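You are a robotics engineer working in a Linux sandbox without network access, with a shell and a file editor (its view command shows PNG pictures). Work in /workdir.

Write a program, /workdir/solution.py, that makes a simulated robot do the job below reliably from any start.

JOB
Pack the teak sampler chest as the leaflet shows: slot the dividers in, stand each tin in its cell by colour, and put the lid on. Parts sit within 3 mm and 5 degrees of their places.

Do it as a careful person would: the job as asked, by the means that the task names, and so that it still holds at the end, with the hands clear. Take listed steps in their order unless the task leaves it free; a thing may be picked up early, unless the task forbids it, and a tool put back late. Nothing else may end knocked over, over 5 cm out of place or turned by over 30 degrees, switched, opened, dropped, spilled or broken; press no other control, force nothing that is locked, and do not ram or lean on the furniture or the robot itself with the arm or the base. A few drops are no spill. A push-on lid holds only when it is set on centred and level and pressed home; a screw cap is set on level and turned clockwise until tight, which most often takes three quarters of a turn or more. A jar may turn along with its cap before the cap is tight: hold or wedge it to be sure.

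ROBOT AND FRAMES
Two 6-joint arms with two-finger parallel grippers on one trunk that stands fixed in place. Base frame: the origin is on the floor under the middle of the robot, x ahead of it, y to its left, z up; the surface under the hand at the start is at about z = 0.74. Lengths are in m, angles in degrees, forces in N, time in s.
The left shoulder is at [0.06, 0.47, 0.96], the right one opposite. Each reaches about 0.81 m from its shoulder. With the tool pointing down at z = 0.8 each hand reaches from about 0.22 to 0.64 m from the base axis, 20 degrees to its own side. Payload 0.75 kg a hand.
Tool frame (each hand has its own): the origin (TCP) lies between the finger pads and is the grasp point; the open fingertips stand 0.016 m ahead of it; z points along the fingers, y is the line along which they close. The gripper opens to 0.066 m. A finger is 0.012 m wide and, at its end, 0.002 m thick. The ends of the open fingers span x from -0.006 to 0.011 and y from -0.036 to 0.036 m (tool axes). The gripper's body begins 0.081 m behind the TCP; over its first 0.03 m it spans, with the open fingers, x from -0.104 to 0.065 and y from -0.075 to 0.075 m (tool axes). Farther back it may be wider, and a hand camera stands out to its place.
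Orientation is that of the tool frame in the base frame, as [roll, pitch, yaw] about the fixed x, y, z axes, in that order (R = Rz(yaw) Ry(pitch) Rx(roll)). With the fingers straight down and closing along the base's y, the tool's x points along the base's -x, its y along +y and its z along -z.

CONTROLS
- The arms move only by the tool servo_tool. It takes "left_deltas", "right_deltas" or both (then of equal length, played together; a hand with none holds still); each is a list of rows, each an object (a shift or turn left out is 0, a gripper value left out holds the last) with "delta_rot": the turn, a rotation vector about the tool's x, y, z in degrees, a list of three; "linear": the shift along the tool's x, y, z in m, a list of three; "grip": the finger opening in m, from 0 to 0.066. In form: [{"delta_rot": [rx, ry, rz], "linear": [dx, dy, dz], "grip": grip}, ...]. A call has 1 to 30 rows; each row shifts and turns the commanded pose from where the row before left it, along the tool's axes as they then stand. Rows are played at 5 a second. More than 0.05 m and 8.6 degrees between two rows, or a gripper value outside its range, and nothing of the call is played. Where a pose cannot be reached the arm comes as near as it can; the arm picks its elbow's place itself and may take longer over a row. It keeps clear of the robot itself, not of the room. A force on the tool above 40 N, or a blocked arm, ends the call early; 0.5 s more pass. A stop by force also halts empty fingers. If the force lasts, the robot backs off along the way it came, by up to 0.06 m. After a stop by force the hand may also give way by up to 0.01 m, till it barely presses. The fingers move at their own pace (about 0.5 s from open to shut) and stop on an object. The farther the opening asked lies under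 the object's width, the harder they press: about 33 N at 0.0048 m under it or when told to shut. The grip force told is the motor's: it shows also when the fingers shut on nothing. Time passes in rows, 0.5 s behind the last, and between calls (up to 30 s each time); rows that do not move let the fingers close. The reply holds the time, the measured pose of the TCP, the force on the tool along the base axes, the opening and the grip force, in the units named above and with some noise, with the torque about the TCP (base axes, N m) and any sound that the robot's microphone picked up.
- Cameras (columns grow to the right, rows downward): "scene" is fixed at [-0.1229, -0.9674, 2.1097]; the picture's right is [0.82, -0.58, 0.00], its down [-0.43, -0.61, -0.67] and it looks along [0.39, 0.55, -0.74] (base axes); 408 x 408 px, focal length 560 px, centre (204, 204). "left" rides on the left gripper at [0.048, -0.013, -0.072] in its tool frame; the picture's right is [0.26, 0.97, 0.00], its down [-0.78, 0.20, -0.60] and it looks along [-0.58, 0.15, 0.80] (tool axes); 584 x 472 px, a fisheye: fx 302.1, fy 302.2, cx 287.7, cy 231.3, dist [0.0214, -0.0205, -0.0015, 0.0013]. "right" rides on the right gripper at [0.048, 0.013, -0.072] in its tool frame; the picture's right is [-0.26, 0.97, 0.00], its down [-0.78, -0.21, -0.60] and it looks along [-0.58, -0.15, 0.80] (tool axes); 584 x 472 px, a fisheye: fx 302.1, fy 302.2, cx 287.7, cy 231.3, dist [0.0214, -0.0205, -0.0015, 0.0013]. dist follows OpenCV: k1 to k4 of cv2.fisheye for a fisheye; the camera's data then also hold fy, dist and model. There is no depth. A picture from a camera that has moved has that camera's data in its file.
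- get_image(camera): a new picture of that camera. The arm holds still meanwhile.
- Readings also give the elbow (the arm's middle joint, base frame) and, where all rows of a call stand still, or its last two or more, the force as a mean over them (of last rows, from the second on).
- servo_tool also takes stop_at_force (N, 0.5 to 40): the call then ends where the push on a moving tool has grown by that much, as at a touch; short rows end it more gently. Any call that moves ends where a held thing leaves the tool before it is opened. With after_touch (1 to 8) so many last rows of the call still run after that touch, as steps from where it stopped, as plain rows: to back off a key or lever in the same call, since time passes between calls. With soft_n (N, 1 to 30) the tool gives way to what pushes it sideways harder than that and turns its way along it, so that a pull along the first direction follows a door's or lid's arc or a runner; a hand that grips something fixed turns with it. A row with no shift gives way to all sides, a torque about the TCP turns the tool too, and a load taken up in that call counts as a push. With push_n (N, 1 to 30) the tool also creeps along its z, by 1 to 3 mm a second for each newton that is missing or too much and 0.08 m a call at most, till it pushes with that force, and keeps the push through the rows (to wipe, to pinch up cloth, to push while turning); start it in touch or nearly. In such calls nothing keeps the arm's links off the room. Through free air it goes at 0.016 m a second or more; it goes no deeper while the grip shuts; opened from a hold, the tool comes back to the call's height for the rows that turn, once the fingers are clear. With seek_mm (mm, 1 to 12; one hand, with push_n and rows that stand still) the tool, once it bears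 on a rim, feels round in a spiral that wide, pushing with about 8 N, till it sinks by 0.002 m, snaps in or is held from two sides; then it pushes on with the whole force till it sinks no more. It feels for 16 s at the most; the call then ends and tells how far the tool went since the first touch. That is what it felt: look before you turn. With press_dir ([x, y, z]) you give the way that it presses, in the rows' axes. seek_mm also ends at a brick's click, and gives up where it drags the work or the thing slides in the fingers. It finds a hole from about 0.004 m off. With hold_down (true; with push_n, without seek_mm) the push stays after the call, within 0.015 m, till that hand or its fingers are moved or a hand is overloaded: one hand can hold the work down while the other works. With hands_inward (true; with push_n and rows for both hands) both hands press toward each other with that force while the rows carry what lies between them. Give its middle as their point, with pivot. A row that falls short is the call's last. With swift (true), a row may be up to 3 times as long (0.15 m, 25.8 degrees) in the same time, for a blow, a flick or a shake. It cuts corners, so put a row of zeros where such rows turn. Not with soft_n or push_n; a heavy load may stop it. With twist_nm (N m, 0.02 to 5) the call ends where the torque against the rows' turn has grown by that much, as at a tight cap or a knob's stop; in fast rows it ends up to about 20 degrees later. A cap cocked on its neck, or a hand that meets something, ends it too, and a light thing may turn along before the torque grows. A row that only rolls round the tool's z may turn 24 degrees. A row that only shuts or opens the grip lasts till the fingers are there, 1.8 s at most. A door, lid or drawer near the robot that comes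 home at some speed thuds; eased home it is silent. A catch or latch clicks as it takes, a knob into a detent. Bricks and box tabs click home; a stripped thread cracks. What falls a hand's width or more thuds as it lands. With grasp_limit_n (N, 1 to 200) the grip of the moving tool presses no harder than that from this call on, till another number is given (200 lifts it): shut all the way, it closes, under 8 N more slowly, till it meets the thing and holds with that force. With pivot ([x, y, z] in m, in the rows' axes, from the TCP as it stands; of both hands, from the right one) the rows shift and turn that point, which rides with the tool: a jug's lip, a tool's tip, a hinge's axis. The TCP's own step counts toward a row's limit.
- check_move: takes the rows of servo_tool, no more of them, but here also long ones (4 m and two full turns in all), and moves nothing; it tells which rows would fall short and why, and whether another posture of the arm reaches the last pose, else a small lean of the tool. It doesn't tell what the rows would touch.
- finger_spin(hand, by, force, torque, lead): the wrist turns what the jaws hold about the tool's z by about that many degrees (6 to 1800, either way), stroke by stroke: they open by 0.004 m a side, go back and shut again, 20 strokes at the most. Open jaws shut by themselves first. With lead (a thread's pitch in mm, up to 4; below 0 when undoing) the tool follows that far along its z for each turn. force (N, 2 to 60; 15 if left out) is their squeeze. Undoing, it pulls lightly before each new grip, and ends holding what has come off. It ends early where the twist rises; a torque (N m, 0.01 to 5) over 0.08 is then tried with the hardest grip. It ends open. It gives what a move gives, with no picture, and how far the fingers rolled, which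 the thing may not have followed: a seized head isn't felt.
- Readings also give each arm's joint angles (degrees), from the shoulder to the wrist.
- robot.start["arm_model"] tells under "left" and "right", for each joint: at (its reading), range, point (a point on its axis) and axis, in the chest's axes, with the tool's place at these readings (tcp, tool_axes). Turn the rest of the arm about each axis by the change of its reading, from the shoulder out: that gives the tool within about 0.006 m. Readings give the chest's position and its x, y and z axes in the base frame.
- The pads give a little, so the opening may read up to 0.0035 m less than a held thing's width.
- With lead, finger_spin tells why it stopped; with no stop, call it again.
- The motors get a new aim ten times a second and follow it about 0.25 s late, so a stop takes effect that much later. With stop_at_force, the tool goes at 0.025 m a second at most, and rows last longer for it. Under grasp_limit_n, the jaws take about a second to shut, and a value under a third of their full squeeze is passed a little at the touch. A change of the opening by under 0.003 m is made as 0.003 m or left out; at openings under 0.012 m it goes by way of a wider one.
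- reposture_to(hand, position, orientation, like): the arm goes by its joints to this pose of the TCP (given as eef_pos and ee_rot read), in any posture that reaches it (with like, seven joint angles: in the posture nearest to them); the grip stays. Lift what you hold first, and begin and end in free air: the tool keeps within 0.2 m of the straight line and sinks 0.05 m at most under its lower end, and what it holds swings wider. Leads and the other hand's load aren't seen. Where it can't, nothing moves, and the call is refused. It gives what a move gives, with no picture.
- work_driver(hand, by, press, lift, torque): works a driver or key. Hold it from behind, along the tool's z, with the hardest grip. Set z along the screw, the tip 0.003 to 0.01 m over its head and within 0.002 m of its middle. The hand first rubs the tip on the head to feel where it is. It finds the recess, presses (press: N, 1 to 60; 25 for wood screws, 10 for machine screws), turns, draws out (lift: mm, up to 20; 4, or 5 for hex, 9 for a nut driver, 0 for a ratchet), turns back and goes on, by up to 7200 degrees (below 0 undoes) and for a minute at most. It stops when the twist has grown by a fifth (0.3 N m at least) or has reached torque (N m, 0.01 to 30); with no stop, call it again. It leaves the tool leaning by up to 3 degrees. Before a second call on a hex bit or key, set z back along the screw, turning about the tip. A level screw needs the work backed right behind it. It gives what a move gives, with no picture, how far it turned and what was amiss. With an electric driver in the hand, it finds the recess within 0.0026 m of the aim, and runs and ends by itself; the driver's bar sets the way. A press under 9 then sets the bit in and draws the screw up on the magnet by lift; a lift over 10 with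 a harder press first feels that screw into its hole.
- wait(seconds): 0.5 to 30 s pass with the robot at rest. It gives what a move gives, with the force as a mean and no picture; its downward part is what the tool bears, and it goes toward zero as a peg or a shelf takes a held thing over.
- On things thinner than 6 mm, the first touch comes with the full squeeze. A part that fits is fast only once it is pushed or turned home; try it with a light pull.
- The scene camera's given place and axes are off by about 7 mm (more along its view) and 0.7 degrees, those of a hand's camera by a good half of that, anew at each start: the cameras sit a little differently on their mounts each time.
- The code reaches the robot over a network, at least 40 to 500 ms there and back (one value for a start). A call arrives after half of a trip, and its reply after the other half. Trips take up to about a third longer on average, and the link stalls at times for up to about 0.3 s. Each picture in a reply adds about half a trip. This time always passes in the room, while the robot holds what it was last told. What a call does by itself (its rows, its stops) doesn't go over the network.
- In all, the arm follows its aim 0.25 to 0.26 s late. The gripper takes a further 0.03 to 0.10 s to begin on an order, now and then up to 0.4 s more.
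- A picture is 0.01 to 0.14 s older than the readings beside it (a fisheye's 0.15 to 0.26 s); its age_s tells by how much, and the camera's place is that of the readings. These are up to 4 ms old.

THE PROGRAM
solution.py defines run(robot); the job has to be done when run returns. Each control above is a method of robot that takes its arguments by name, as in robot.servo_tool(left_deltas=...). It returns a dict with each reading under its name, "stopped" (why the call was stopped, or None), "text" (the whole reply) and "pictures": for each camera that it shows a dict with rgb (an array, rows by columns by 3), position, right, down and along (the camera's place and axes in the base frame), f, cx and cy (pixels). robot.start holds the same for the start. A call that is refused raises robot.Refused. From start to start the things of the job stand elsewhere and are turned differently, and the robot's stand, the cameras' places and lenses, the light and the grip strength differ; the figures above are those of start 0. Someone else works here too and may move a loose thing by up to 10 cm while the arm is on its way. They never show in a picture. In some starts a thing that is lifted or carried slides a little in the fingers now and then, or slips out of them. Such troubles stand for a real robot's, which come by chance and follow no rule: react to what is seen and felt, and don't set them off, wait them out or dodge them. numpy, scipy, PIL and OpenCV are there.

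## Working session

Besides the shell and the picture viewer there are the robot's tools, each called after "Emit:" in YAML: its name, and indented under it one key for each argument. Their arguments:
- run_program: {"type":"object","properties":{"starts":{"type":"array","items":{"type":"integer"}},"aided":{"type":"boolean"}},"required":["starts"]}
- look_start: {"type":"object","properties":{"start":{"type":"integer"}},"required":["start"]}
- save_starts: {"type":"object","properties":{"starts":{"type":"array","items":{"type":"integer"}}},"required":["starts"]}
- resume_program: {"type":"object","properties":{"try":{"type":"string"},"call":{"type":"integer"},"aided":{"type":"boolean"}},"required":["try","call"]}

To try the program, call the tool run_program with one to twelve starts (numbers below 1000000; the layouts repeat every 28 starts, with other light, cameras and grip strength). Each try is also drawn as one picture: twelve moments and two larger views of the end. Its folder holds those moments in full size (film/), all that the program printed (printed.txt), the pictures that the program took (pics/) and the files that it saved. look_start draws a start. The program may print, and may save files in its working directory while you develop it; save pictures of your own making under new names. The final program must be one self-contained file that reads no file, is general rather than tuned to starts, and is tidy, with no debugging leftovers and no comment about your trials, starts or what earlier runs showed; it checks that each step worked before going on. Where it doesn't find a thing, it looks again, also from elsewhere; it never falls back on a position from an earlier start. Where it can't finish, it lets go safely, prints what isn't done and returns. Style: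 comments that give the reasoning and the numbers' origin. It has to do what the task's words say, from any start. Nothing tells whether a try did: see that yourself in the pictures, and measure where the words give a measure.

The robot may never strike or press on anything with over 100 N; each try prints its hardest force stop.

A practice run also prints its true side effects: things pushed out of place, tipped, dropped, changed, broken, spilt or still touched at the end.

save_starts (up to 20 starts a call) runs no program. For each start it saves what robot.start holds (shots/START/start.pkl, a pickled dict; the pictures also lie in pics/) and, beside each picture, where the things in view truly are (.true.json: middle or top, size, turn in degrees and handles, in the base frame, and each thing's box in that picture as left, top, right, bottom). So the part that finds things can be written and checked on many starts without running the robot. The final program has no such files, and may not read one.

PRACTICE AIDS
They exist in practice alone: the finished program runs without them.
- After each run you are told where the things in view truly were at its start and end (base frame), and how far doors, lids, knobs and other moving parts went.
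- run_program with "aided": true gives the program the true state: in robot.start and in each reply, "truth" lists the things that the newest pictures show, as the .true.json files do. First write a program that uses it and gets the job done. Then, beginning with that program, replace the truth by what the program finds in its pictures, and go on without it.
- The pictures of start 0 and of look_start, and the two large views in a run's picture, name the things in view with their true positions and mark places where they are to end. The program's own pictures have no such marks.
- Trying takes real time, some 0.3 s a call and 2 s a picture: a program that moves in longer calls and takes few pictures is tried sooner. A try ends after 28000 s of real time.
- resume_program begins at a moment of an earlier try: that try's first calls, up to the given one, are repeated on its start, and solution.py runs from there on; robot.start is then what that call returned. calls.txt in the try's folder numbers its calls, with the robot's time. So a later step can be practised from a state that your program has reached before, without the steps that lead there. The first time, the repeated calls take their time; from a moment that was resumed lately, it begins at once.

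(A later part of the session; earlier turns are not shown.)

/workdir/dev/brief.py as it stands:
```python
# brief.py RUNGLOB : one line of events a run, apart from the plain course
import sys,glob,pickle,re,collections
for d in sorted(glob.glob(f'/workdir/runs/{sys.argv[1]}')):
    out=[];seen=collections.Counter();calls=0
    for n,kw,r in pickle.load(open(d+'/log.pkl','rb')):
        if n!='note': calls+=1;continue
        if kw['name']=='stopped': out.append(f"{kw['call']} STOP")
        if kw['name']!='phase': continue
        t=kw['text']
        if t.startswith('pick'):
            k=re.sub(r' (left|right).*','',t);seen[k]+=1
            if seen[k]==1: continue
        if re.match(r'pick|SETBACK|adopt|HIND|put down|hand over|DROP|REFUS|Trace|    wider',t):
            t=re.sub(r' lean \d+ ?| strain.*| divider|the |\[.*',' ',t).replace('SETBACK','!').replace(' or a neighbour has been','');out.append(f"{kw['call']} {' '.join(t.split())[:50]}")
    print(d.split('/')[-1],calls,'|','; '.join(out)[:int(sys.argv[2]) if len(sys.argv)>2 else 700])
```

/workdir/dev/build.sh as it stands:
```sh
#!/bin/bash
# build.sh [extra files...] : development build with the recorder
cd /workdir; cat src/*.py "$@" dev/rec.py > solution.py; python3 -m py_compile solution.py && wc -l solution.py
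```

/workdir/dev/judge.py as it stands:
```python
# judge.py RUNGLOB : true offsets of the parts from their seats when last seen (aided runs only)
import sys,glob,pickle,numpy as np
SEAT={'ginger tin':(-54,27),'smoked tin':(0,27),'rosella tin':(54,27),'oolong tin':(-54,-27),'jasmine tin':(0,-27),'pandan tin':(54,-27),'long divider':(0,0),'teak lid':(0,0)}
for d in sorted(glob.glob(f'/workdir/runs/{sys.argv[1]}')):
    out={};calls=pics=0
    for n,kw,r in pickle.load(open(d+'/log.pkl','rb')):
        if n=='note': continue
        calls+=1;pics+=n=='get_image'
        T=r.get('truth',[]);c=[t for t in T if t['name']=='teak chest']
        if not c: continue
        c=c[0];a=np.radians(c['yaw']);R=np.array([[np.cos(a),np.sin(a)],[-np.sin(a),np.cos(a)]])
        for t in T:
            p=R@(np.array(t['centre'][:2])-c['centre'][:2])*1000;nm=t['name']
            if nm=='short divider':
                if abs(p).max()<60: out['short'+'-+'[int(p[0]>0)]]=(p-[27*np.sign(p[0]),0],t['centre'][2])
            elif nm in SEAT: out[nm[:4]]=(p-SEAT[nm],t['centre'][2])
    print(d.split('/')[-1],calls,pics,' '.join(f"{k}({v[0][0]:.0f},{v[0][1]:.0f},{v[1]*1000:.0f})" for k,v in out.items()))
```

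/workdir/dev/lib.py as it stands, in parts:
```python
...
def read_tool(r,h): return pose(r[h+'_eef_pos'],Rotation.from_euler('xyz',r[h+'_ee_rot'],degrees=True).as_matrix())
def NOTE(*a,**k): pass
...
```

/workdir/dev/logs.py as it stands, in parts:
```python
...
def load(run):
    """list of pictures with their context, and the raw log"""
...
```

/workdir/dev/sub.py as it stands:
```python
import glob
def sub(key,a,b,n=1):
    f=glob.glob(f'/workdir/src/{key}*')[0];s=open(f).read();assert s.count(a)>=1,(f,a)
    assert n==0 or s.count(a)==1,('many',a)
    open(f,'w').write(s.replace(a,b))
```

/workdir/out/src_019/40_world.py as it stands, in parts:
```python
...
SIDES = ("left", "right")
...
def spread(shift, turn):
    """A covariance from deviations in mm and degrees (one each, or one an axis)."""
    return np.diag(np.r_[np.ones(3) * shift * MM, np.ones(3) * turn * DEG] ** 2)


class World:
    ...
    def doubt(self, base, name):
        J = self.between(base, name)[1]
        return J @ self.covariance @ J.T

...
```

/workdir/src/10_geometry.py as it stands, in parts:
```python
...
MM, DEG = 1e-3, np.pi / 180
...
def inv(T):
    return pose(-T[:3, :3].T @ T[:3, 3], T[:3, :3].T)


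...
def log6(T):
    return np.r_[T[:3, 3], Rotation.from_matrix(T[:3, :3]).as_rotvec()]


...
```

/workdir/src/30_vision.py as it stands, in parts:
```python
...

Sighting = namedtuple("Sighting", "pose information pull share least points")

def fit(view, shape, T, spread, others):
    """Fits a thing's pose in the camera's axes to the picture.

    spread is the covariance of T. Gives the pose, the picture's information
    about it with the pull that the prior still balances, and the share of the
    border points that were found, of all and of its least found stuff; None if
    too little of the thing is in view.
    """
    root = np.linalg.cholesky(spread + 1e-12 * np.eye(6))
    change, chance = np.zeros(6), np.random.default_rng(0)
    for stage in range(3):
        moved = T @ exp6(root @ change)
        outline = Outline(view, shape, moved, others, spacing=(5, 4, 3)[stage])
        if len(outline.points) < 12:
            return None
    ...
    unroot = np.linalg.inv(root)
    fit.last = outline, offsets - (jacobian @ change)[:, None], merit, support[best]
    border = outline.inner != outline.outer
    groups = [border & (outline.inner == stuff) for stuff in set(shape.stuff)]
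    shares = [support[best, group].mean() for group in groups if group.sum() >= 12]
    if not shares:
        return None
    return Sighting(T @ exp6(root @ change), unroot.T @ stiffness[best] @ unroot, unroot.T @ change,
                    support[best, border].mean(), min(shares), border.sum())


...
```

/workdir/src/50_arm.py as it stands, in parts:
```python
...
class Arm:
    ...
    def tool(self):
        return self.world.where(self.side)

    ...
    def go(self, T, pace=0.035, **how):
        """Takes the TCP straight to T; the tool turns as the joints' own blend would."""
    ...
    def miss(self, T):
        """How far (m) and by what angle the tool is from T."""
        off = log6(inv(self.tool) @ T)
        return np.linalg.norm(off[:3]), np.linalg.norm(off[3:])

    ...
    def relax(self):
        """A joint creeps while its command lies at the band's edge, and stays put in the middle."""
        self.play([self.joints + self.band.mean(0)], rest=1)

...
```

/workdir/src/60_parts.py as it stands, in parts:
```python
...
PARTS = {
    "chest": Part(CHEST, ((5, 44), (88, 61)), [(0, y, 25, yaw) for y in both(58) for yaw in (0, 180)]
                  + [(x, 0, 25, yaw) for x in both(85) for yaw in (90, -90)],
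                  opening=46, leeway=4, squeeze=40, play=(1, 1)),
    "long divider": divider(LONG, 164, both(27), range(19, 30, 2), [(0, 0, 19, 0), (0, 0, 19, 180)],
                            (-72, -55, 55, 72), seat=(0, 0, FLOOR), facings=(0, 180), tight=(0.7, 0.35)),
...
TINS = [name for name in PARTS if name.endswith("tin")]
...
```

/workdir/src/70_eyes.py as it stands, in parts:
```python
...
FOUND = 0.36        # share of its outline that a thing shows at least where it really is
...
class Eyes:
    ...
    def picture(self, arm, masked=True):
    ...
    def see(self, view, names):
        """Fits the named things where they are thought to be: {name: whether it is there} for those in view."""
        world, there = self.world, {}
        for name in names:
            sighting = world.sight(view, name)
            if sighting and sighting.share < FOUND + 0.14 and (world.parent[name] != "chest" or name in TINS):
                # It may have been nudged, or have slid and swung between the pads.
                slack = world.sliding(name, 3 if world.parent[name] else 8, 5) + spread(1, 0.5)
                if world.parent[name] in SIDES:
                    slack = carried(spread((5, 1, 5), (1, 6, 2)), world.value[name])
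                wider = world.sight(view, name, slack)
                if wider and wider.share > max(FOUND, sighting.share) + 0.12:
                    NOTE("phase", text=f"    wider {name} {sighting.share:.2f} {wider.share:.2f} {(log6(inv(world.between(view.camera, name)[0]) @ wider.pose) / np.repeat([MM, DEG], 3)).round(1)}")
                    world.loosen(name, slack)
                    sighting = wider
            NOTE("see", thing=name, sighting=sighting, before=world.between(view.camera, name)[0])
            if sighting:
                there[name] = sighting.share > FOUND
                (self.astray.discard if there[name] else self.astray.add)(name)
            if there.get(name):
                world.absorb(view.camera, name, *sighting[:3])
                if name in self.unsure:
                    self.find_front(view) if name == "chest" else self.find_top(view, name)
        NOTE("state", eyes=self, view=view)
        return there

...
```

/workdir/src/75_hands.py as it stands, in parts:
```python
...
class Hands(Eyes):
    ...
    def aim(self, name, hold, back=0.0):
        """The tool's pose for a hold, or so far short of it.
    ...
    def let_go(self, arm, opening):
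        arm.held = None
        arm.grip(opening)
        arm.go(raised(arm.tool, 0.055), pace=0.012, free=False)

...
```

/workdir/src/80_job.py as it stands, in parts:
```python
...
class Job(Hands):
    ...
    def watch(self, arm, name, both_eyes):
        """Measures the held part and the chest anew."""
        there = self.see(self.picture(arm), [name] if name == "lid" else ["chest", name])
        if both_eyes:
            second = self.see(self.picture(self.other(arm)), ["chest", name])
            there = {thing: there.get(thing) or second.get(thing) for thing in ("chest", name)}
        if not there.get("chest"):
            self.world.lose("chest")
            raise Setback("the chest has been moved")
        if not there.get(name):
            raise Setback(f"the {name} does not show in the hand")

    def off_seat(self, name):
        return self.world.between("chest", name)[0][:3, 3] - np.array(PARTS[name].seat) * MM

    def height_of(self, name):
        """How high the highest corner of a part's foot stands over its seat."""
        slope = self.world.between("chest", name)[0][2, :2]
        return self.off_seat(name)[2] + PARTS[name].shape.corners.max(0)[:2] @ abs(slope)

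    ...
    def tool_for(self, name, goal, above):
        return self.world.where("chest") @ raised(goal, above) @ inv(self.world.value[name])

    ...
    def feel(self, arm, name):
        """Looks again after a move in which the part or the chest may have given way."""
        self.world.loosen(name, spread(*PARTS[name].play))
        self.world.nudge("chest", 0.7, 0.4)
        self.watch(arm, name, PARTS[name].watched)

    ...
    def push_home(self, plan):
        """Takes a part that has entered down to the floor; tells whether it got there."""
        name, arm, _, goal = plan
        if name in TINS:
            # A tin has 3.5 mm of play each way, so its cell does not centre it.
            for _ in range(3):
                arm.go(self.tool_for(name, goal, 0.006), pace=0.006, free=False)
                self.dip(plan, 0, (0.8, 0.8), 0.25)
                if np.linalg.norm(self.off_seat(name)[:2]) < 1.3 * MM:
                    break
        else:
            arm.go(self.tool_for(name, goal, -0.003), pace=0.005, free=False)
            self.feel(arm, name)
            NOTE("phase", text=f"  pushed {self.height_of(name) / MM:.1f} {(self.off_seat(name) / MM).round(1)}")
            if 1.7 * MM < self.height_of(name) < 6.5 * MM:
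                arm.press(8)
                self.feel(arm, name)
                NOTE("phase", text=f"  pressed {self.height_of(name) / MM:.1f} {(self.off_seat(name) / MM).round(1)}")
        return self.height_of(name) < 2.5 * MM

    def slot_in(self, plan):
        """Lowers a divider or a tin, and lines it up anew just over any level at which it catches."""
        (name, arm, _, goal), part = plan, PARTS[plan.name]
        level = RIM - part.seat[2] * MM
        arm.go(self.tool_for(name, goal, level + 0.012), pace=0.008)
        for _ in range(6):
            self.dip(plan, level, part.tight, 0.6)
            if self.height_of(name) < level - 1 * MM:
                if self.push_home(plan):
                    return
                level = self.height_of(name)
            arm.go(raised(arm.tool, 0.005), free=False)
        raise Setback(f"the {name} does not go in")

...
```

```bash
cd /workdir/dev && python3 - <<'E'
from sub import sub
sub('30','"pose information pull share least points"','"pose information pull share least points surprise"')
sub('30','''    about it with the pull that the prior still balances, and the share of the
    border points that were found, of all and of its least found stuff; None if
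    too little of the thing is in view.''','''    about it with the pull that the prior still balances, the share of the border
    points that were found, of all and of its least found stuff, their number and
    by how many deviations the pose lies off T; None if too little is in view.''')
sub('30','min(shares), border.sum())','min(shares), border.sum(), np.linalg.norm(change))')
sub('70','''            if sighting and sighting.share < FOUND + 0.14 and (world.parent[name] != "chest" or name in TINS):
''','''            surprising = sighting and sighting.surprise > 3.5
            if sighting and (sighting.share < 0.5 or surprising) and (world.parent[name] != "chest" or name in TINS):
''')
sub('70','spread((5, 1, 5), (1, 6, 2))','spread((5, 0.5, 5), (1, 6, 2))')
sub('70','''                if wider and wider.share > max(FOUND, sighting.share) + 0.12:''','''                if wider and wider.share > max(0.48, sighting.share + (-0.03 if surprising else 0.12)):''')
sub('80','''        """Measures the held part and the chest anew."""
        there = self.see(self.picture(arm), [name] if name == "lid" else ["chest", name])
        if both_eyes:
''','''        """Measures the held part and the chest anew; after a slide, one camera leaves its depth in doubt."""
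        there = self.see(self.picture(arm), [name] if name == "lid" else ["chest", name])
        if both_eyes or PARTS[name].watched and self.world.doubt(arm.side, name)[:3, :3].trace() > (1.5 * MM) ** 2:
''')
sub('80','''        else:
            arm.go(self.tool_for(name, goal, -0.003), pace=0.005, free=False)
            self.feel(arm, name)
            NOTE("phase", text=f"  pushed {self.height_of(name) / MM:.1f} {(self.off_seat(name) / MM).round(1)}")
''','''        else:
            # In two goes, as one that has caught would swing round in the fingers.
            for above in (0.021, -0.003):
                if self.height_of(name) > above:
                    arm.go(self.tool_for(name, goal, above), pace=0.005, free=False)
                    self.feel(arm, name)
                    NOTE("phase", text=f"  {'pushed' if above < 0 else 'half'} {self.height_of(name) / MM:.1f} {(self.off_seat(name) / MM).round(1)}")
                if self.height_of(name) > 0.03:
                    break
''')
sub('80','''            if self.height_of(name) < level - 1 * MM:
                if self.push_home(plan):
                    return
                level = self.height_of(name)
''','''            if self.height_of(name) < level - 1.5 * MM:
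                if self.push_home(plan):
                    return
                level = self.height_of(name) if self.height_of(name) < level - 6 * MM else level
''')
E
python3 story.py 021_start55 'h' 140 160 | cut -c1-120; python3 story.py 021_start54 'h' 176 204 | cut -c1-120;python3 story.py 021_start47 'h' 390 402 | cut -c1-120
```

```text
== 021_start55
143   final [] sec[-0.7 -0.   0.1]
143 pick yellow tin right lean 4 
146   hover 29 [ 3.7  2.9 46.9 -0.5  0.1 -1.5]
148   hover 29 [-2.7 -1.7 -1.9 -0.  -0.  -0.1]
150   hover 0 [-1.8  1.3 -3.9 -0.2 -0.7  0.2]
152   hover 0 [-4.   0.2 -9.1 -0.3 -1.  -0.1]
154   hover 0 [-0.1  0.6 -4.  -0.2 -0.2 -0.2]
156   hover 0 [-2.9  0.1 -7.8 -0.  -0.7  0.2]
157 SETBACK the fingers do not get to the yellow tin
157 pick yellow tin right lean 4 
160   hover 29 [ 6.4  0.5 51.8  0.   0.2 -0.3]
== 021_start54
176   hover 0 [-1.2 -0.7 -1.1  0.1 -0.6 -0.3]
178   gripped 44.3 of 45.0 miss 1.8 0.7
180 carry yellow tin
186   hover 3.9 entry [-1.27 -0.31] [-0.07  0.59  0.02] miss [1.27 0.31]
188   dipped to 35.6: 31.0 [ 1.5 -1.6 30.5]
191   hover 1.6 entry [-1.49 -1.76] [-0.34  0.32  0.06] miss [1.49 1.76]
193   hover 7.6 entry [2.29 1.58] [ 0.07 -0.31 -0.01] miss [2.29 1.58]
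195   hover 0.5 entry [-0.69  0.03] [0.14 0.09 0.33] miss [0.69 0.03]
197   dipped to 0.0: 0.3 [-0.2 -0.5  0.2]
201   final [] yel[ 1.8 -2.1  0. ]
201 pick yellow tin left lean 0 
204   hover 29 [ 1.1  3.1 50.3 -0.2 -0.1  0.1]
== 021_start47
391   hover 0 [ 0.8 -0.2  0.9 -0.1 -0.2  0.2]
393   gripped 21.3 of 22.2 miss 1.2 0.3
395 carry lid
399   hover 48 [ -7.1   6.7 -14.3   2.7   1.3  -0.5]
402   hover 48 [-0.1 -1.  -2.3  0.   0.1  0.1]
402   hover 18 [-1.4  0.6 27.6  0.   0.1  0.1]
```

```bash
cd /workdir/dev && python3 story.py 021_start55 'hm' 146 157 | cut -c1-140; python3 - <<'E'
import pickle,glob,re,numpy as np
rows=[]
for d in sorted(glob.glob('/workdir/runs/021*')+glob.glob('/workdir/runs/015*')):
    P=[kw['text'] for n,kw,r in pickle.load(open(d+'/log.pkl','rb')) if n=='note' and kw['name']=='phase'];k=0;name=''
    for t in P:
        if t.startswith('pick'): k=0;name=t.split()[2][:3]
        m=re.match(r'  hover 0 \[(.*)\]',t)
        if m:
            if k==0: rows.append((d[-14:-11].strip('/')[:2]=='21' or '021' in d,name=='tin',*map(float,m[1].split()[:3])))
            k+=1
r=np.array(rows)
for new in (0,1):
  for tin in (0,1):
    x=r[(r[:,0]==new)&(r[:,1]==tin),2:]
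    if len(x): print(new,tin,len(x),np.percentile(x,[2,16,50,84,98],axis=0).T.round(1).tolist())
E
```

```text
== 021_start55
146   hover 29 [ 3.7  2.9 46.9 -0.5  0.1 -1.5]
147     move r 4 way [ 0.1   1.28  6.51  0.44 -7.79 -1.37] miss [ 0.12 -0.1   0.7   0.08 -0.32  0.26]
148   hover 29 [-2.7 -1.7 -1.9 -0.  -0.  -0.1]
149     move r 3 way [-0.21  2.53  0.3   0.04 -2.87 -0.29] miss [-0.09  0.29  0.25  0.04  0.   -0.06]
150   hover 0 [-1.8  1.3 -3.9 -0.2 -0.7  0.2]
151     move r 1 way [ 0.08 -0.54  0.32  0.07 -0.48  0.26] miss [ 0.05  0.64  0.4  -0.1  -0.15  0.37]
152   hover 0 [-4.   0.2 -9.1 -0.3 -1.  -0.1]
153     move r 1 way [-0.07 -0.72 -0.34  0.13  0.03 -0.22] miss [-0.    0.65 -0.41 -0.19  0.1   0.17]
154   hover 0 [-0.1  0.6 -4.  -0.2 -0.2 -0.2]
155     move r 1 way [-0.01 -0.64  0.51  0.2  -0.12 -0.29] miss [-0.01  0.47  0.56  0.09 -0.39 -0.31]
156   hover 0 [-2.9  0.1 -7.8 -0.  -0.7  0.2]
157     move r 1 way [ 0.   -0.54 -0.45 -0.05  0.32  0.22] miss [-0.02  0.47  0.    0.11 -0.01  0.05]
157 SETBACK the fingers do not get to the yellow tin
157 pick yellow tin right lean 4 
1 0 31 [[-2.9, -1.5, -0.5, 0.6, 0.9], [-1.8, -1.1, -0.4, 0.2, 1.3], [-3.7, -2.7, -0.5, 1.0, 2.0]]
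1 1 39 [[-2.8, -2.0, -0.7, 0.4, 1.4], [-1.2, -0.7, -0.2, 0.3, 0.8], [-3.5, -2.1, -0.4, 1.4, 3.3]]
```

```bash
cd /workdir/dev && cat > z10.py <<'E'
from shots import *
import glob
rows=[]
for d in sorted(glob.glob('/workdir/runs/021*')+glob.glob('/workdir/runs/015*')):
    log=pickle.load(open(d+'/log.pkl','rb'));last={};R=[];first={}
    for n,kw,r in log:
        if r and 'left_eef_pos' in r: R.append((n,kw,r))
        if n!='note' or kw['name']!='state': continue
        for k in TINS:
            if k not in kw['known']: last.pop(k,0);continue
            if kw['parent'][k] in SIDES: last[k]=(kw,len(R))
            elif kw['parent'][k]=='chest' and k in last:
                s,i=last.pop(k);h=s['parent'][k];C=inv(s['where']['chest']);T=C@s['where'][k];tool=C@s['where'][h]
                if abs(T[2,3]-.0124)>.003: continue
                e=tool[:3,:3].T@np.r_[kw['value'][k][:2,3]-T[:2,3],0]/MM
                A=read_tool(R[i-1][2],h);mv=[(inv(A)@read_tool(R[i+j][2],h))[:3,3]/MM for j in (0,1)]
                rows.append((e[0],d[-11:],kw['call'],k[:3],e[:2].round(1),'z',round(T[2,3]/MM-12.4,1),'open',mv[0].round(1),'lift',mv[1].round(1),'F',R[i-1][2][h+'_contact_force']))
rows.sort(key=lambda r:r[0])
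for r in rows[:9]+rows[50:54]+rows[-3:]: print(*r[1:])
a=np.array([[r[0],r[8][0],r[8][2],r[10][0],r[6]] for r in rows]);print(len(a),a.mean(0),a.std(0));print(np.corrcoef(a.T)[0])
E
python3 z10.py
```

```text
021_start41 251 red [-0.6 -0.3] z 0.5 open [ 0.  -0.3  0.3] lift [-13.3  -5.  -54.7] F [0.0, 0.6, 4.5]
015_start11 313 red [-0.6  0.3] z -0.1 open [-0.3 -1.6 -0. ] lift [  0.3  -1.  -50.9] F [-4.3, -9.8, 2.5]
/015_start6 271 blu [-0.6 -0.5] z 0.4 open [-0.1  0.1  0. ] lift [ -1.3   1.4 -52. ] F [-3.8, -6.7, 2.8]
/015_start5 373 gre [-0.6 -0.1] z -0.2 open [-1.4  0.6 -0.5] lift [ -7.1  -0.3 -55.3] F [-3.0, -2.2, 7.2]
021_start53 195 yel [-0.5  0.1] z 1.4 open [ 0.7 -0.9  3.4] lift [  1.8   4.3 -49. ] F [-4.6, -5.8, 2.7]
/015_start6 168 yel [-0.5 -0.2] z 0.1 open [ 0.  -0.   0.2] lift [ -5.    1.8 -51.8] F [-4.7, -6.7, 2.4]
021_start47 382 gre [-0.4 -0.7] z 1.4 open [0.1 0.5 0. ] lift [ -1.1   1.5 -57.2] F [-2.4, -4.0, 6.9]
021_start47 262 red [-0.4  0.1] z 0.7 open [ 0.6 -0.1  2.2] lift [ -3.2   1.8 -53.7] F [-0.6, 1.2, 2.6]
015_start14 239 red [-0.4  0. ] z 0.2 open [-0.1  0.   0.2] lift [-12.9  -0.9 -50.6] F [-2.5, -3.2, 2.5]
021_start55 292 blu [0.2 0.1] z 0.1 open [0. 0. 0.] lift [  0.3   1.3 -52.8] F [-2.3, -4.4, 3.1]
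/015_start1 379 gre [ 0.2 -0.2] z -0.5 open [0.  0.2 0.9] lift [ -1.4  -1.1 -53.2] F [-1.4, -0.9, 4.7]
021_start51 480 whi [ 0.2 -0.2] z 1.0 open [1.  1.2 4.2] lift [  3.2   1.  -49.6] F [-1.4, -2.9, 5.6]
021_start51 353 yel [ 0.2 -0. ] z 0.1 open [0.1 0.3 0.4] lift [  2.3  -0.2 -46.6] F [0.5, 0.6, 5.2]
015_start10 268 bla [2.4 0.8] z -2.9 open [0.  0.1 0. ] lift [ -4.7  -0.5 -55.4] F [-2.6, -1.4, 7.1]
/015_start5 241 bla [2.4 0.7] z -2.9 open [ 0.5 -0.   1.3] lift [ -2.3  -1.9 -50.4] F [-1.1, -1.4, 3.2]
021_start54 201 yel [ 2.5 -0.3] z 0.2 open [ 1.6 -0.   4. ] lift [ -1.8   1.9 -45.8] F [-1.0, 0.4, 5.9]
127 [ 0.45  0.32  1.02 -1.52 -0.37] [0.64 0.65 1.37 4.23 0.85]
[ 1.    0.16  0.06 -0.02 -0.54]
```

```bash
cd /workdir/dev && python3 - <<'E'
from sub import sub
sub('75','''    def let_go(self, arm, opening):
        arm.held = None
''','''    def let_go(self, arm, opening):
        """An arm that still presses would drag the thing along as the fingers open."""
        arm.held = None
        arm.relax()
''')
sub('75','''                shift, turn = arm.miss(self.aim(name, hold, back))
                NOTE("phase", text=f"  hover {back / MM:.0f} {(log6(inv(arm.tool) @ self.aim(name, hold, back)) / np.repeat([MM, DEG], 3)).round(1)}")
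                if shift < tolerance and turn < tolerance / MM * DEG:
                    break
''','''                off = log6(inv(arm.tool) @ self.aim(name, hold, back))
                NOTE("phase", text=f"  hover {back / MM:.0f} {(off / np.repeat([MM, DEG], 3)).round(1)}")
                # Being too far in does less harm; as small steps upward stick, it is mended by a new approach.
                shift, turn = np.linalg.norm([*off[:2], max(off[2], -off[2] / 2)]), np.linalg.norm(off[3:])
                if shift < tolerance and turn < tolerance / MM * DEG:
                    break
                if off[2] < -1.5 * MM:
                    arm.go(self.aim(name, hold, back + 0.008), pace=0.012, free=False)
''')
E
./build.sh
```

```text
1825 solution.py
```

Emit:
run_program:
  starts: [56,57,58,59,60,61,62,63]
  aided: true

```text
start 56: the program ran to its end; ended at 550 s after 395 calls; force stops 0; side effects: none; picture: runs/022_start56/film.png
truly, at the start (base frame, m): teak chest middle [0.548, -0.022, 0.764], turned 7.0 degrees; long divider middle [0.587, 0.191, 0.76], turned 1.0 degrees; short divider middle [0.586, 0.231, 0.76], turned 1.0 degrees; short divider middle [0.588, 0.151, 0.76], turned 1.0 degrees; ginger tin middle [0.592, -0.311, 0.773], turned -50.0 degrees; smoked tin middle [0.52, -0.397, 0.773], turned -84.0 degrees; rosella tin middle [0.583, -0.233, 0.773], turned -67.0 degrees; oolong tin middle [0.512, -0.319, 0.773], turned -101.0 degrees; jasmine tin middle [0.6, -0.388, 0.773], turned -33.0 degrees; pandan tin middle [0.504, -0.242, 0.773], turned -118.0 degrees; teak lid middle [0.584, 0.332, 0.775], turned 1.0 degrees; tin tray middle [0.552, -0.315, 0.746], turned -84.0 degrees
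truly, at the end (base frame, m): teak chest middle [0.315, -0.006, 0.764], turned 92.0 degrees; teak lid middle [0.315, -0.007, 0.811], turned -88.0 degrees; tin tray middle [0.552, -0.315, 0.746], turned -84.0 degrees; green t-shirt middle [0.517, 0.552, 0.777], its own corners (two of the hem, then the upper outer ends) [[0.507, 0.469, 0.742], [0.489, 0.559, 0.742], [0.618, 0.569, 0.741], [0.442, 0.495, 0.741]], the middle of its top edge [0.586, 0.64, 0.747], 17% lying open; woodwork tray middle [0.585, 0.266, 0.747], turned -89.0 degrees
The chest is packed and closed.

start 57: the program ran to its end; ended at 571 s after 415 calls; force stops 0; side effects: none; picture: runs/022_start57/film.png
truly, at the start (base frame, m): teak chest middle [0.55, -0.03, 0.764], turned -89.0 degrees; long divider middle [0.541, 0.156, 0.76], turned -2.0 degrees; short divider middle [0.542, 0.196, 0.76], turned -2.0 degrees; short divider middle [0.539, 0.116, 0.76], turned -2.0 degrees; ginger tin middle [0.596, -0.288, 0.773], turned -55.0 degrees; smoked tin middle [0.518, -0.368, 0.773], turned -89.0 degrees; rosella tin middle [0.594, -0.21, 0.773], turned -72.0 degrees; oolong tin middle [0.516, -0.29, 0.773], turned -106.0 degrees; jasmine tin middle [0.598, -0.366, 0.773], turned -38.0 degrees; pandan tin middle [0.514, -0.212, 0.773], turned -123.0 degrees; teak lid middle [0.546, 0.297, 0.775], turned -2.0 degrees; green t-shirt middle [0.517, 0.503, 0.777], its own corners (two of the hem, then the upper outer ends) [[0.507, 0.419, 0.742], [0.489, 0.51, 0.742], [0.618, 0.519, 0.741], [0.442, 0.445, 0.741]], the middle of its top edge [0.586, 0.591, 0.747], 17% lying open
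truly, at the end (base frame, m): teak chest middle [0.317, -0.008, 0.764], turned -92.0 degrees; teak lid middle [0.318, -0.009, 0.811], turned -92.0 degrees; green t-shirt middle [0.517, 0.503, 0.777], its own corners (two of the hem, then the upper outer ends) [[0.507, 0.419, 0.742], [0.489, 0.51, 0.742], [0.618, 0.519, 0.741], [0.442, 0.445, 0.741]], the middle of its top edge [0.586, 0.591, 0.747], 17% lying open; tin tray middle [0.556, -0.289, 0.746], turned -89.0 degrees; woodwork tray middle [0.544, 0.234, 0.747], turned -92.0 degrees
The chest is packed and closed.

start 58: the program ran to its end; ended at 1117 s after 904 calls; force stops 0; side effects: none; picture: runs/022_start58/film.png
truly, at the start (base frame, m): teak chest middle [0.57, 0.0, 0.764], turned 125.0 degrees; long divider middle [0.552, 0.255, 0.76], turned 1.0 degrees; short divider middle [0.551, 0.295, 0.76], turned 1.0 degrees; short divider middle [0.552, 0.215, 0.76], turned 1.0 degrees; ginger tin middle [0.578, -0.267, 0.773], turned -63.0 degrees; smoked tin middle [0.489, -0.336, 0.773], turned -97.0 degrees; rosella tin middle [0.587, -0.19, 0.773], turned -80.0 degrees; oolong tin middle [0.498, -0.258, 0.773], turned -114.0 degrees; jasmine tin middle [0.569, -0.345, 0.773], turned -46.0 degrees; pandan tin middle [0.507, -0.181, 0.773], turned -131.0 degrees; teak lid middle [0.549, 0.396, 0.775], turned 1.0 degrees; woodwork tray middle [0.55, 0.33, 0.747], turned -89.0 degrees
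truly, at the end (base frame, m): teak chest middle [0.324, -0.057, 0.764], turned 91.0 degrees; teak lid middle [0.325, -0.056, 0.811], turned -89.0 degrees; tin tray middle [0.538, -0.263, 0.746], turned -97.0 degrees; woodwork tray middle [0.55, 0.331, 0.747], turned -89.0 degrees; green t-shirt middle [0.517, 0.602, 0.777], its own corners (two of the hem, then the upper outer ends) [[0.507, 0.519, 0.742], [0.489, 0.609, 0.742], [0.618, 0.619, 0.741], [0.442, 0.545, 0.741]], the middle of its top edge [0.586, 0.69, 0.747], 17% lying open
The chest is packed and closed.

start 59: the program ran to its end; ended at 508 s after 409 calls; force stops 0; side effects: none; picture: runs/022_start59/film.png
truly, at the start (base frame, m): teak chest middle [0.601, -0.076, 0.764], turned -92.0 degrees; long divider middle [0.564, 0.155, 0.76], turned 6.0 degrees; short divider middle [0.56, 0.194, 0.76], turned 6.0 degrees; short divider middle [0.568, 0.115, 0.76], turned 6.0 degrees; ginger tin middle [0.587, -0.32, 0.773], turned -56.0 degrees; smoked tin middle [0.507, -0.398, 0.773], turned -90.0 degrees; rosella tin middle [0.587, -0.242, 0.773], turned -73.0 degrees; oolong tin middle [0.507, -0.32, 0.773], turned -107.0 degrees; jasmine tin middle [0.587, -0.398, 0.773], turned -39.0 degrees; pandan tin middle [0.507, -0.242, 0.773], turned -124.0 degrees; teak lid middle [0.549, 0.295, 0.775], turned 6.0 degrees; woodwork tray middle [0.556, 0.229, 0.747], turned -84.0 degrees; tin tray middle [0.547, -0.32, 0.746], turned -90.0 degrees
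truly, at the end (base frame, m): teak chest middle [0.317, -0.007, 0.764], turned -92.0 degrees; teak lid middle [0.317, -0.008, 0.811], turned -92.0 degrees; green t-shirt middle [0.517, 0.503, 0.777], its own corners (two of the hem, then the upper outer ends) [[0.507, 0.419, 0.742], [0.489, 0.51, 0.742], [0.618, 0.519, 0.741], [0.442, 0.445, 0.741]], the middle of its top edge [0.586, 0.591, 0.747], 17% lying open; tin tray middle [0.547, -0.32, 0.746], turned -90.0 degrees; woodwork tray middle [0.556, 0.231, 0.747], turned -84.0 degrees
The chest is packed and closed.

start 60: the program ran to its end; ended at 869 s after 498 calls; force stops 0; side effects: none; picture: runs/022_start60/film.png
truly, at the start (base frame, m): teak chest middle [0.599, -0.074, 0.764], turned -106.0 degrees; long divider middle [0.578, 0.147, 0.76], turned -3.0 degrees; short divider middle [0.58, 0.187, 0.76], turned -3.0 degrees; short divider middle [0.575, 0.107, 0.76], turned -3.0 degrees; ginger tin middle [0.594, -0.33, 0.773], turned -48.0 degrees; smoked tin middle [0.527, -0.419, 0.773], turned -82.0 degrees; rosella tin middle [0.583, -0.253, 0.773], turned -65.0 degrees; oolong tin middle [0.515, -0.341, 0.773], turned -99.0 degrees; jasmine tin middle [0.606, -0.407, 0.773], turned -31.0 degrees; pandan tin middle [0.504, -0.264, 0.773], turned -116.0 degrees; teak lid middle [0.586, 0.288, 0.775], turned -3.0 degrees; woodwork tray middle [0.582, 0.222, 0.747], turned -93.0 degrees; tin tray middle [0.555, -0.336, 0.746], turned -82.0 degrees
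truly, at the end (base frame, m): teak chest middle [0.316, -0.008, 0.764], turned -91.0 degrees; teak lid middle [0.316, -0.008, 0.811], turned -91.0 degrees; green t-shirt middle [0.517, 0.503, 0.777], its own corners (two of the hem, then the upper outer ends) [[0.507, 0.419, 0.742], [0.489, 0.51, 0.742], [0.618, 0.519, 0.741], [0.442, 0.445, 0.741]], the middle of its top edge [0.586, 0.591, 0.747], 17% lying open; tin tray middle [0.555, -0.336, 0.746], turned -82.0 degrees; woodwork tray middle [0.582, 0.222, 0.747], turned -93.0 degrees
The chest is packed and closed.

start 61: the program ran to its end; ended at 581 s after 507 calls; force stops 0; side effects: none; picture: runs/022_start61/film.png
truly, at the start (base frame, m): teak chest middle [0.495, 0.098, 0.764], turned 9.0 degrees; long divider middle [0.545, 0.288, 0.76], turned 11.0 degrees; short divider middle [0.537, 0.328, 0.76], turned 11.0 degrees; short divider middle [0.552, 0.249, 0.76], turned 11.0 degrees; ginger tin middle [0.585, -0.161, 0.773], turned -55.0 degrees; smoked tin middle [0.507, -0.241, 0.773], turned -89.0 degrees; rosella tin middle [0.583, -0.083, 0.773], turned -72.0 degrees; oolong tin middle [0.505, -0.163, 0.773], turned -106.0 degrees; jasmine tin middle [0.587, -0.239, 0.773], turned -38.0 degrees; pandan tin middle [0.503, -0.085, 0.773], turned -123.0 degrees; teak lid middle [0.518, 0.427, 0.775], turned 11.0 degrees
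truly, at the end (base frame, m): teak chest middle [0.309, -0.006, 0.764], turned -88.0 degrees; teak lid middle [0.309, -0.007, 0.811], turned -88.0 degrees; woodwork tray middle [0.531, 0.36, 0.747], turned -79.0 degrees; tin tray middle [0.545, -0.161, 0.746], turned -89.0 degrees; green t-shirt middle [0.517, 0.652, 0.777], its own corners (two of the hem, then the upper outer ends) [[0.507, 0.569, 0.742], [0.489, 0.659, 0.742], [0.618, 0.669, 0.741], [0.442, 0.595, 0.741]], the middle of its top edge [0.586, 0.74, 0.747], 17% lying open
The chest is packed and closed.

start 62: the program ran to its end; ended at 642 s after 440 calls; force stops 0; side effects: none; picture: runs/022_start62/film.png
truly, at the start (base frame, m): teak chest middle [0.539, 0.075, 0.764], turned 12.0 degrees; long divider middle [0.554, 0.305, 0.76], turned 9.0 degrees; short divider middle [0.547, 0.345, 0.76], turned 9.0 degrees; short divider middle [0.56, 0.266, 0.76], turned 9.0 degrees; ginger tin middle [0.584, -0.18, 0.773], turned -58.0 degrees; smoked tin middle [0.501, -0.255, 0.773], turned -92.0 degrees; rosella tin middle [0.587, -0.102, 0.773], turned -75.0 degrees; oolong tin middle [0.504, -0.177, 0.773], turned -109.0 degrees; jasmine tin middle [0.581, -0.258, 0.773], turned -41.0 degrees; pandan tin middle [0.507, -0.099, 0.773], turned -126.0 degrees; teak lid middle [0.531, 0.444, 0.775], turned 9.0 degrees; tin tray middle [0.544, -0.179, 0.746], turned -92.0 degrees; woodwork tray middle [0.541, 0.379, 0.747], turned -81.0 degrees
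truly, at the end (base frame, m): teak chest middle [0.318, -0.006, 0.764], turned -90.0 degrees; teak lid middle [0.317, -0.006, 0.811], turned -90.0 degrees; woodwork tray middle [0.541, 0.379, 0.747], turned -81.0 degrees; tin tray middle [0.544, -0.179, 0.746], turned -92.0 degrees; green t-shirt middle [0.517, 0.652, 0.777], its own corners (two of the hem, then the upper outer ends) [[0.507, 0.569, 0.742], [0.489, 0.659, 0.742], [0.618, 0.669, 0.741], [0.442, 0.595, 0.741]], the middle of its top edge [0.586, 0.74, 0.747], 17% lying open
The chest is packed and closed.

start 63: the program ran to its end; ended at 570 s after 409 calls; force stops 0; side effects: none; picture: runs/022_start63/film.png
truly, at the start (base frame, m): teak chest middle [0.501, -0.017, 0.764], turned -178.0 degrees; long divider middle [0.54, 0.156, 0.76], turned -3.0 degrees; short divider middle [0.541, 0.196, 0.76], turned -3.0 degrees; short divider middle [0.538, 0.116, 0.76], turned -3.0 degrees; ginger tin middle [0.569, -0.334, 0.773], turned -56.0 degrees; smoked tin middle [0.488, -0.411, 0.773], turned -90.0 degrees; rosella tin middle [0.569, -0.256, 0.773], turned -73.0 degrees; oolong tin middle [0.489, -0.333, 0.773], turned -107.0 degrees; jasmine tin middle [0.568, -0.412, 0.773], turned -39.0 degrees; pandan tin middle [0.489, -0.255, 0.773], turned -124.0 degrees; teak lid middle [0.546, 0.297, 0.775], turned -3.0 degrees; woodwork tray middle [0.543, 0.231, 0.747], turned -93.0 degrees; tin tray middle [0.529, -0.333, 0.746], turned -90.0 degrees
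truly, at the end (base frame, m): teak chest middle [0.321, -0.011, 0.764], turned -91.0 degrees; teak lid middle [0.321, -0.011, 0.811], turned -91.0 degrees; tin tray middle [0.529, -0.333, 0.746], turned -90.0 degrees; green t-shirt middle [0.517, 0.503, 0.777], its own corners (two of the hem, then the upper outer ends) [[0.507, 0.419, 0.742], [0.489, 0.51, 0.742], [0.618, 0.519, 0.741], [0.442, 0.445, 0.741]], the middle of its top edge [0.586, 0.591, 0.747], 17% lying open; woodwork tray middle [0.543, 0.23, 0.747], turned -93.0 degrees
The chest is packed and closed.
```

```bash
cd /workdir/dev && python3 brief.py '022*' 1100; python3 judge.py '022*'; python3 tinerr2.py '022*' v
```

```text
022_start56 396 | 161 ! yellow tin moved; 161 pick yellow tin right; 189 pick yellow tin right; 240 wider white tin 0.47 0.62; 301 wider white tin 0.84 0.86
022_start57 416 | 33 wider second short 0.84 0.83
022_start58 905 | 125 wider second short 0.43 0.77; 137 wider second short 0.81 0.82; 138 wider second short 0.79 0.82; 165 wider chest 0.77 0.78; 182 wider chest 0.61 0.62; 198 wider chest 0.69 0.70; 207 wider chest 0.58 0.58; 211 wider chest 0.40 0.58; 221 wider chest 0.81 0.80; 227 wider chest 0.71 0.72; 232 wider chest 0.42 0.53; 235 wider chest 0.45 0.53; 239 wider chest 0.39 0.54; 252 wider chest 0.22 0.51; 253 STOP; 254 ! left arm was stopped; 260 ! second short cannot be put in as it is held; 261 ! second short cannot be put in as it is held; 261 put down second short; 276 wider chest 0.77 0.76; 276 pick second short left; 292 STOP; 293 ! second short slipped out of fingers; 298 wider second short 0.89 0.89; 298 pick second short left; 447 STOP; 448 ! blue tin slipped out of fingers; 458 pick blue tin right fallen; 464 wider blue tin 0.48 0.51; 469 hand over blue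 tin; 552 STOP; 553 ! green tin slipped out of fingers; 557 pick green tin right fallen; 566 hand over green tin; 640 wider lid 0.56 0.66; 642 wider lid 0.33 0.90; 660 wider lid 0.53 0.77; 666 wider lid 0.56 0.90; 667 ! lid or chest is
022_start59 410 | 110 wider chest 0.63 0.63; 111 wider chest 0.67 0.67; 114 wider chest 0.61 0.61; 235 wider blue tin 0.42 0.73; 314 wider white tin 0.82 0.84; 385 wider lid 0.92 0.92
022_start60 499 | 77 wider first short 0.66 0.69; 81 wider first short 0.68 0.69; 308 wider white tin 0.82 0.85; 345 wider green tin 0.84 0.86; 362 pick green tin left; 402 pick red tin right; 421 pick black tin right
022_start61 508 | 74 wider long 0.70 0.77; 106 wider first short 0.75 0.78; 110 wider first short 0.72 0.73; 149 wider second short 0.71 0.76; 155 wider second short 0.65 0.76; 243 ! black tin moved; 243 pick black tin right; 257 ! fingers do not get to black tin; 257 pick black tin right; 270 ! fingers do not get to black tin; 270 pick black tin right; 321 ! fingers do not get to red tin; 321 pick red tin right
022_start62 441 | 
022_start63 410 | 35 wider long 0.76 0.76; 229 ! red tin moved; 229 pick red tin right; 374 wider lid 0.89 0.88
022_start56 396 150 long(0,0,768) ging(1,-0,781) smok(2,-0,781) rose(1,-1,781) oolo(0,1,781) jasm(0,-0,781) pand(0,1,781) teak(-1,0,811) short-(-0,-0,768) short+(0,0,768)
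022_start57 416 162 long(-0,1,768) ging(0,-1,781) smok(0,1,781) rose(1,-0,781) oolo(-1,1,781) jasm(-0,1,781) pand(1,1,781) teak(1,1,811) short-(-0,1,768) short+(1,1,768)
022_start58 905 376 long(0,0,768) ging(-4,-3,781) smok(3,-2,781) rose(-2,2,781) oolo(-3,-2,781) jasm(0,-2,781) pand(0,-3,781) teak(1,-1,811) short-(-0,-1,768) short+(1,1,768)
022_start59 410 160 long(0,0,768) ging(0,-1,781) smok(0,0,781) rose(-1,1,781) oolo(1,0,781) jasm(-0,-0,781) pand(1,1,781) teak(1,0,811) short-(-0,0,768) short+(0,-0,768)
022_start60 499 195 long(0,-1,768) ging(1,0,781) smok(-0,-2,781) rose(-2,-0,781) oolo(0,0,781) jasm(-1,1,781) pand(-1,1,781) teak(0,0,811) short-(-1,-0,768) short+(-1,-1,768)
022_start61 508 203 long(0,0,768) ging(-1,-0,781) smok(-0,-2,781) rose(-1,-1,781) oolo(0,-0,781) jasm(-1,0,781) pand(-1,0,781) teak(1,-0,811) short-(-0,-0,768) short+(-0,-1,768)
022_start62 441 172 long(-0,-1,768) ging(-2,-0,781) smok(-1,-1,781) rose(-1,-0,781) oolo(-1,-0,781) jasm(-1,-0,781) pand(-1,-0,781) teak(-0,-1,811) short-(-1,-1,768) short+(-1,-1,768)
022_start63 410 158 long(0,0,768) ging(-2,0,781) smok(-0,-0,781) rose(-0,-1,781) oolo(-2,0,781) jasm(-2,-0,781) pand(0,1,781) teak(0,0,811) short-(-1,1,768) short+(-1,0,768)
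022_start56 189 yellow tin err tool [ 1.4  0.4 -0.7] drift in hand [ 0.3  0.  -0.5] tilt 0.4
022_start57 212 yellow tin err tool [-1.3 -0.2  0.4] drift in hand [-0.4 -0.1 -0.2] tilt 0.2
022_start57 375 green tin err tool [-1.4  0.4 -0.9] drift in hand [ 0.1  0.1 -0.4] tilt 0.5
022_start58 514 blue tin err tool [ 0.1  1.4 -2. ] drift in hand [-38.   -0.7   5.9] tilt 0.2
022_start60 362 green tin err tool [ 1.2 -0.8 -1.1] drift in hand [0.4 0.1 3.9] tilt 0.4
022_start61 305 black tin err tool [-1.6  0.1  0.1] drift in hand [-0.7 -0.1  0.9] tilt 0.5
022_start63 189 yellow tin err tool [ 1.2 -0.5 -0.3] drift in hand [ 0.1  0.1 -0.2] tilt 0.3
yellow tin  10 err mean [ 0.22 -0.05 -0.65] sd [0.82 0.36 0.56] drift [ 0.18 -0.03 -0.3 ] off [1.02 1.7  2.69]
black tin   9 err mean [-0.11 -0.21 -0.21] sd [0.62 0.44 0.33] drift [-0.04  0.    0.01] off [0.81 1.59 1.67]
red tin     9 err mean [-0.27 -0.17 -0.5 ] sd [0.25 0.44 0.38] drift [-0.06  0.08  0.18] off [0.78 1.32 1.64]
blue tin    9 err mean [-0.32  0.06 -0.52] sd [0.29 0.57 0.56] drift [ 0.24  0.04 -0.34] off [0.73 1.53 2.08]
white tin   9 err mean [-0.4  -0.27 -0.58] sd [0.5  0.21 0.13] drift [ 0.45  0.2  -0.56] off [0.41 0.87 1.34]
green tin   9 err mean [-0.33 -0.02 -0.75] sd [0.75 0.39 0.36] drift [ 0.15  0.06 -0.35] off [0.66 1.59 2.38]
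```

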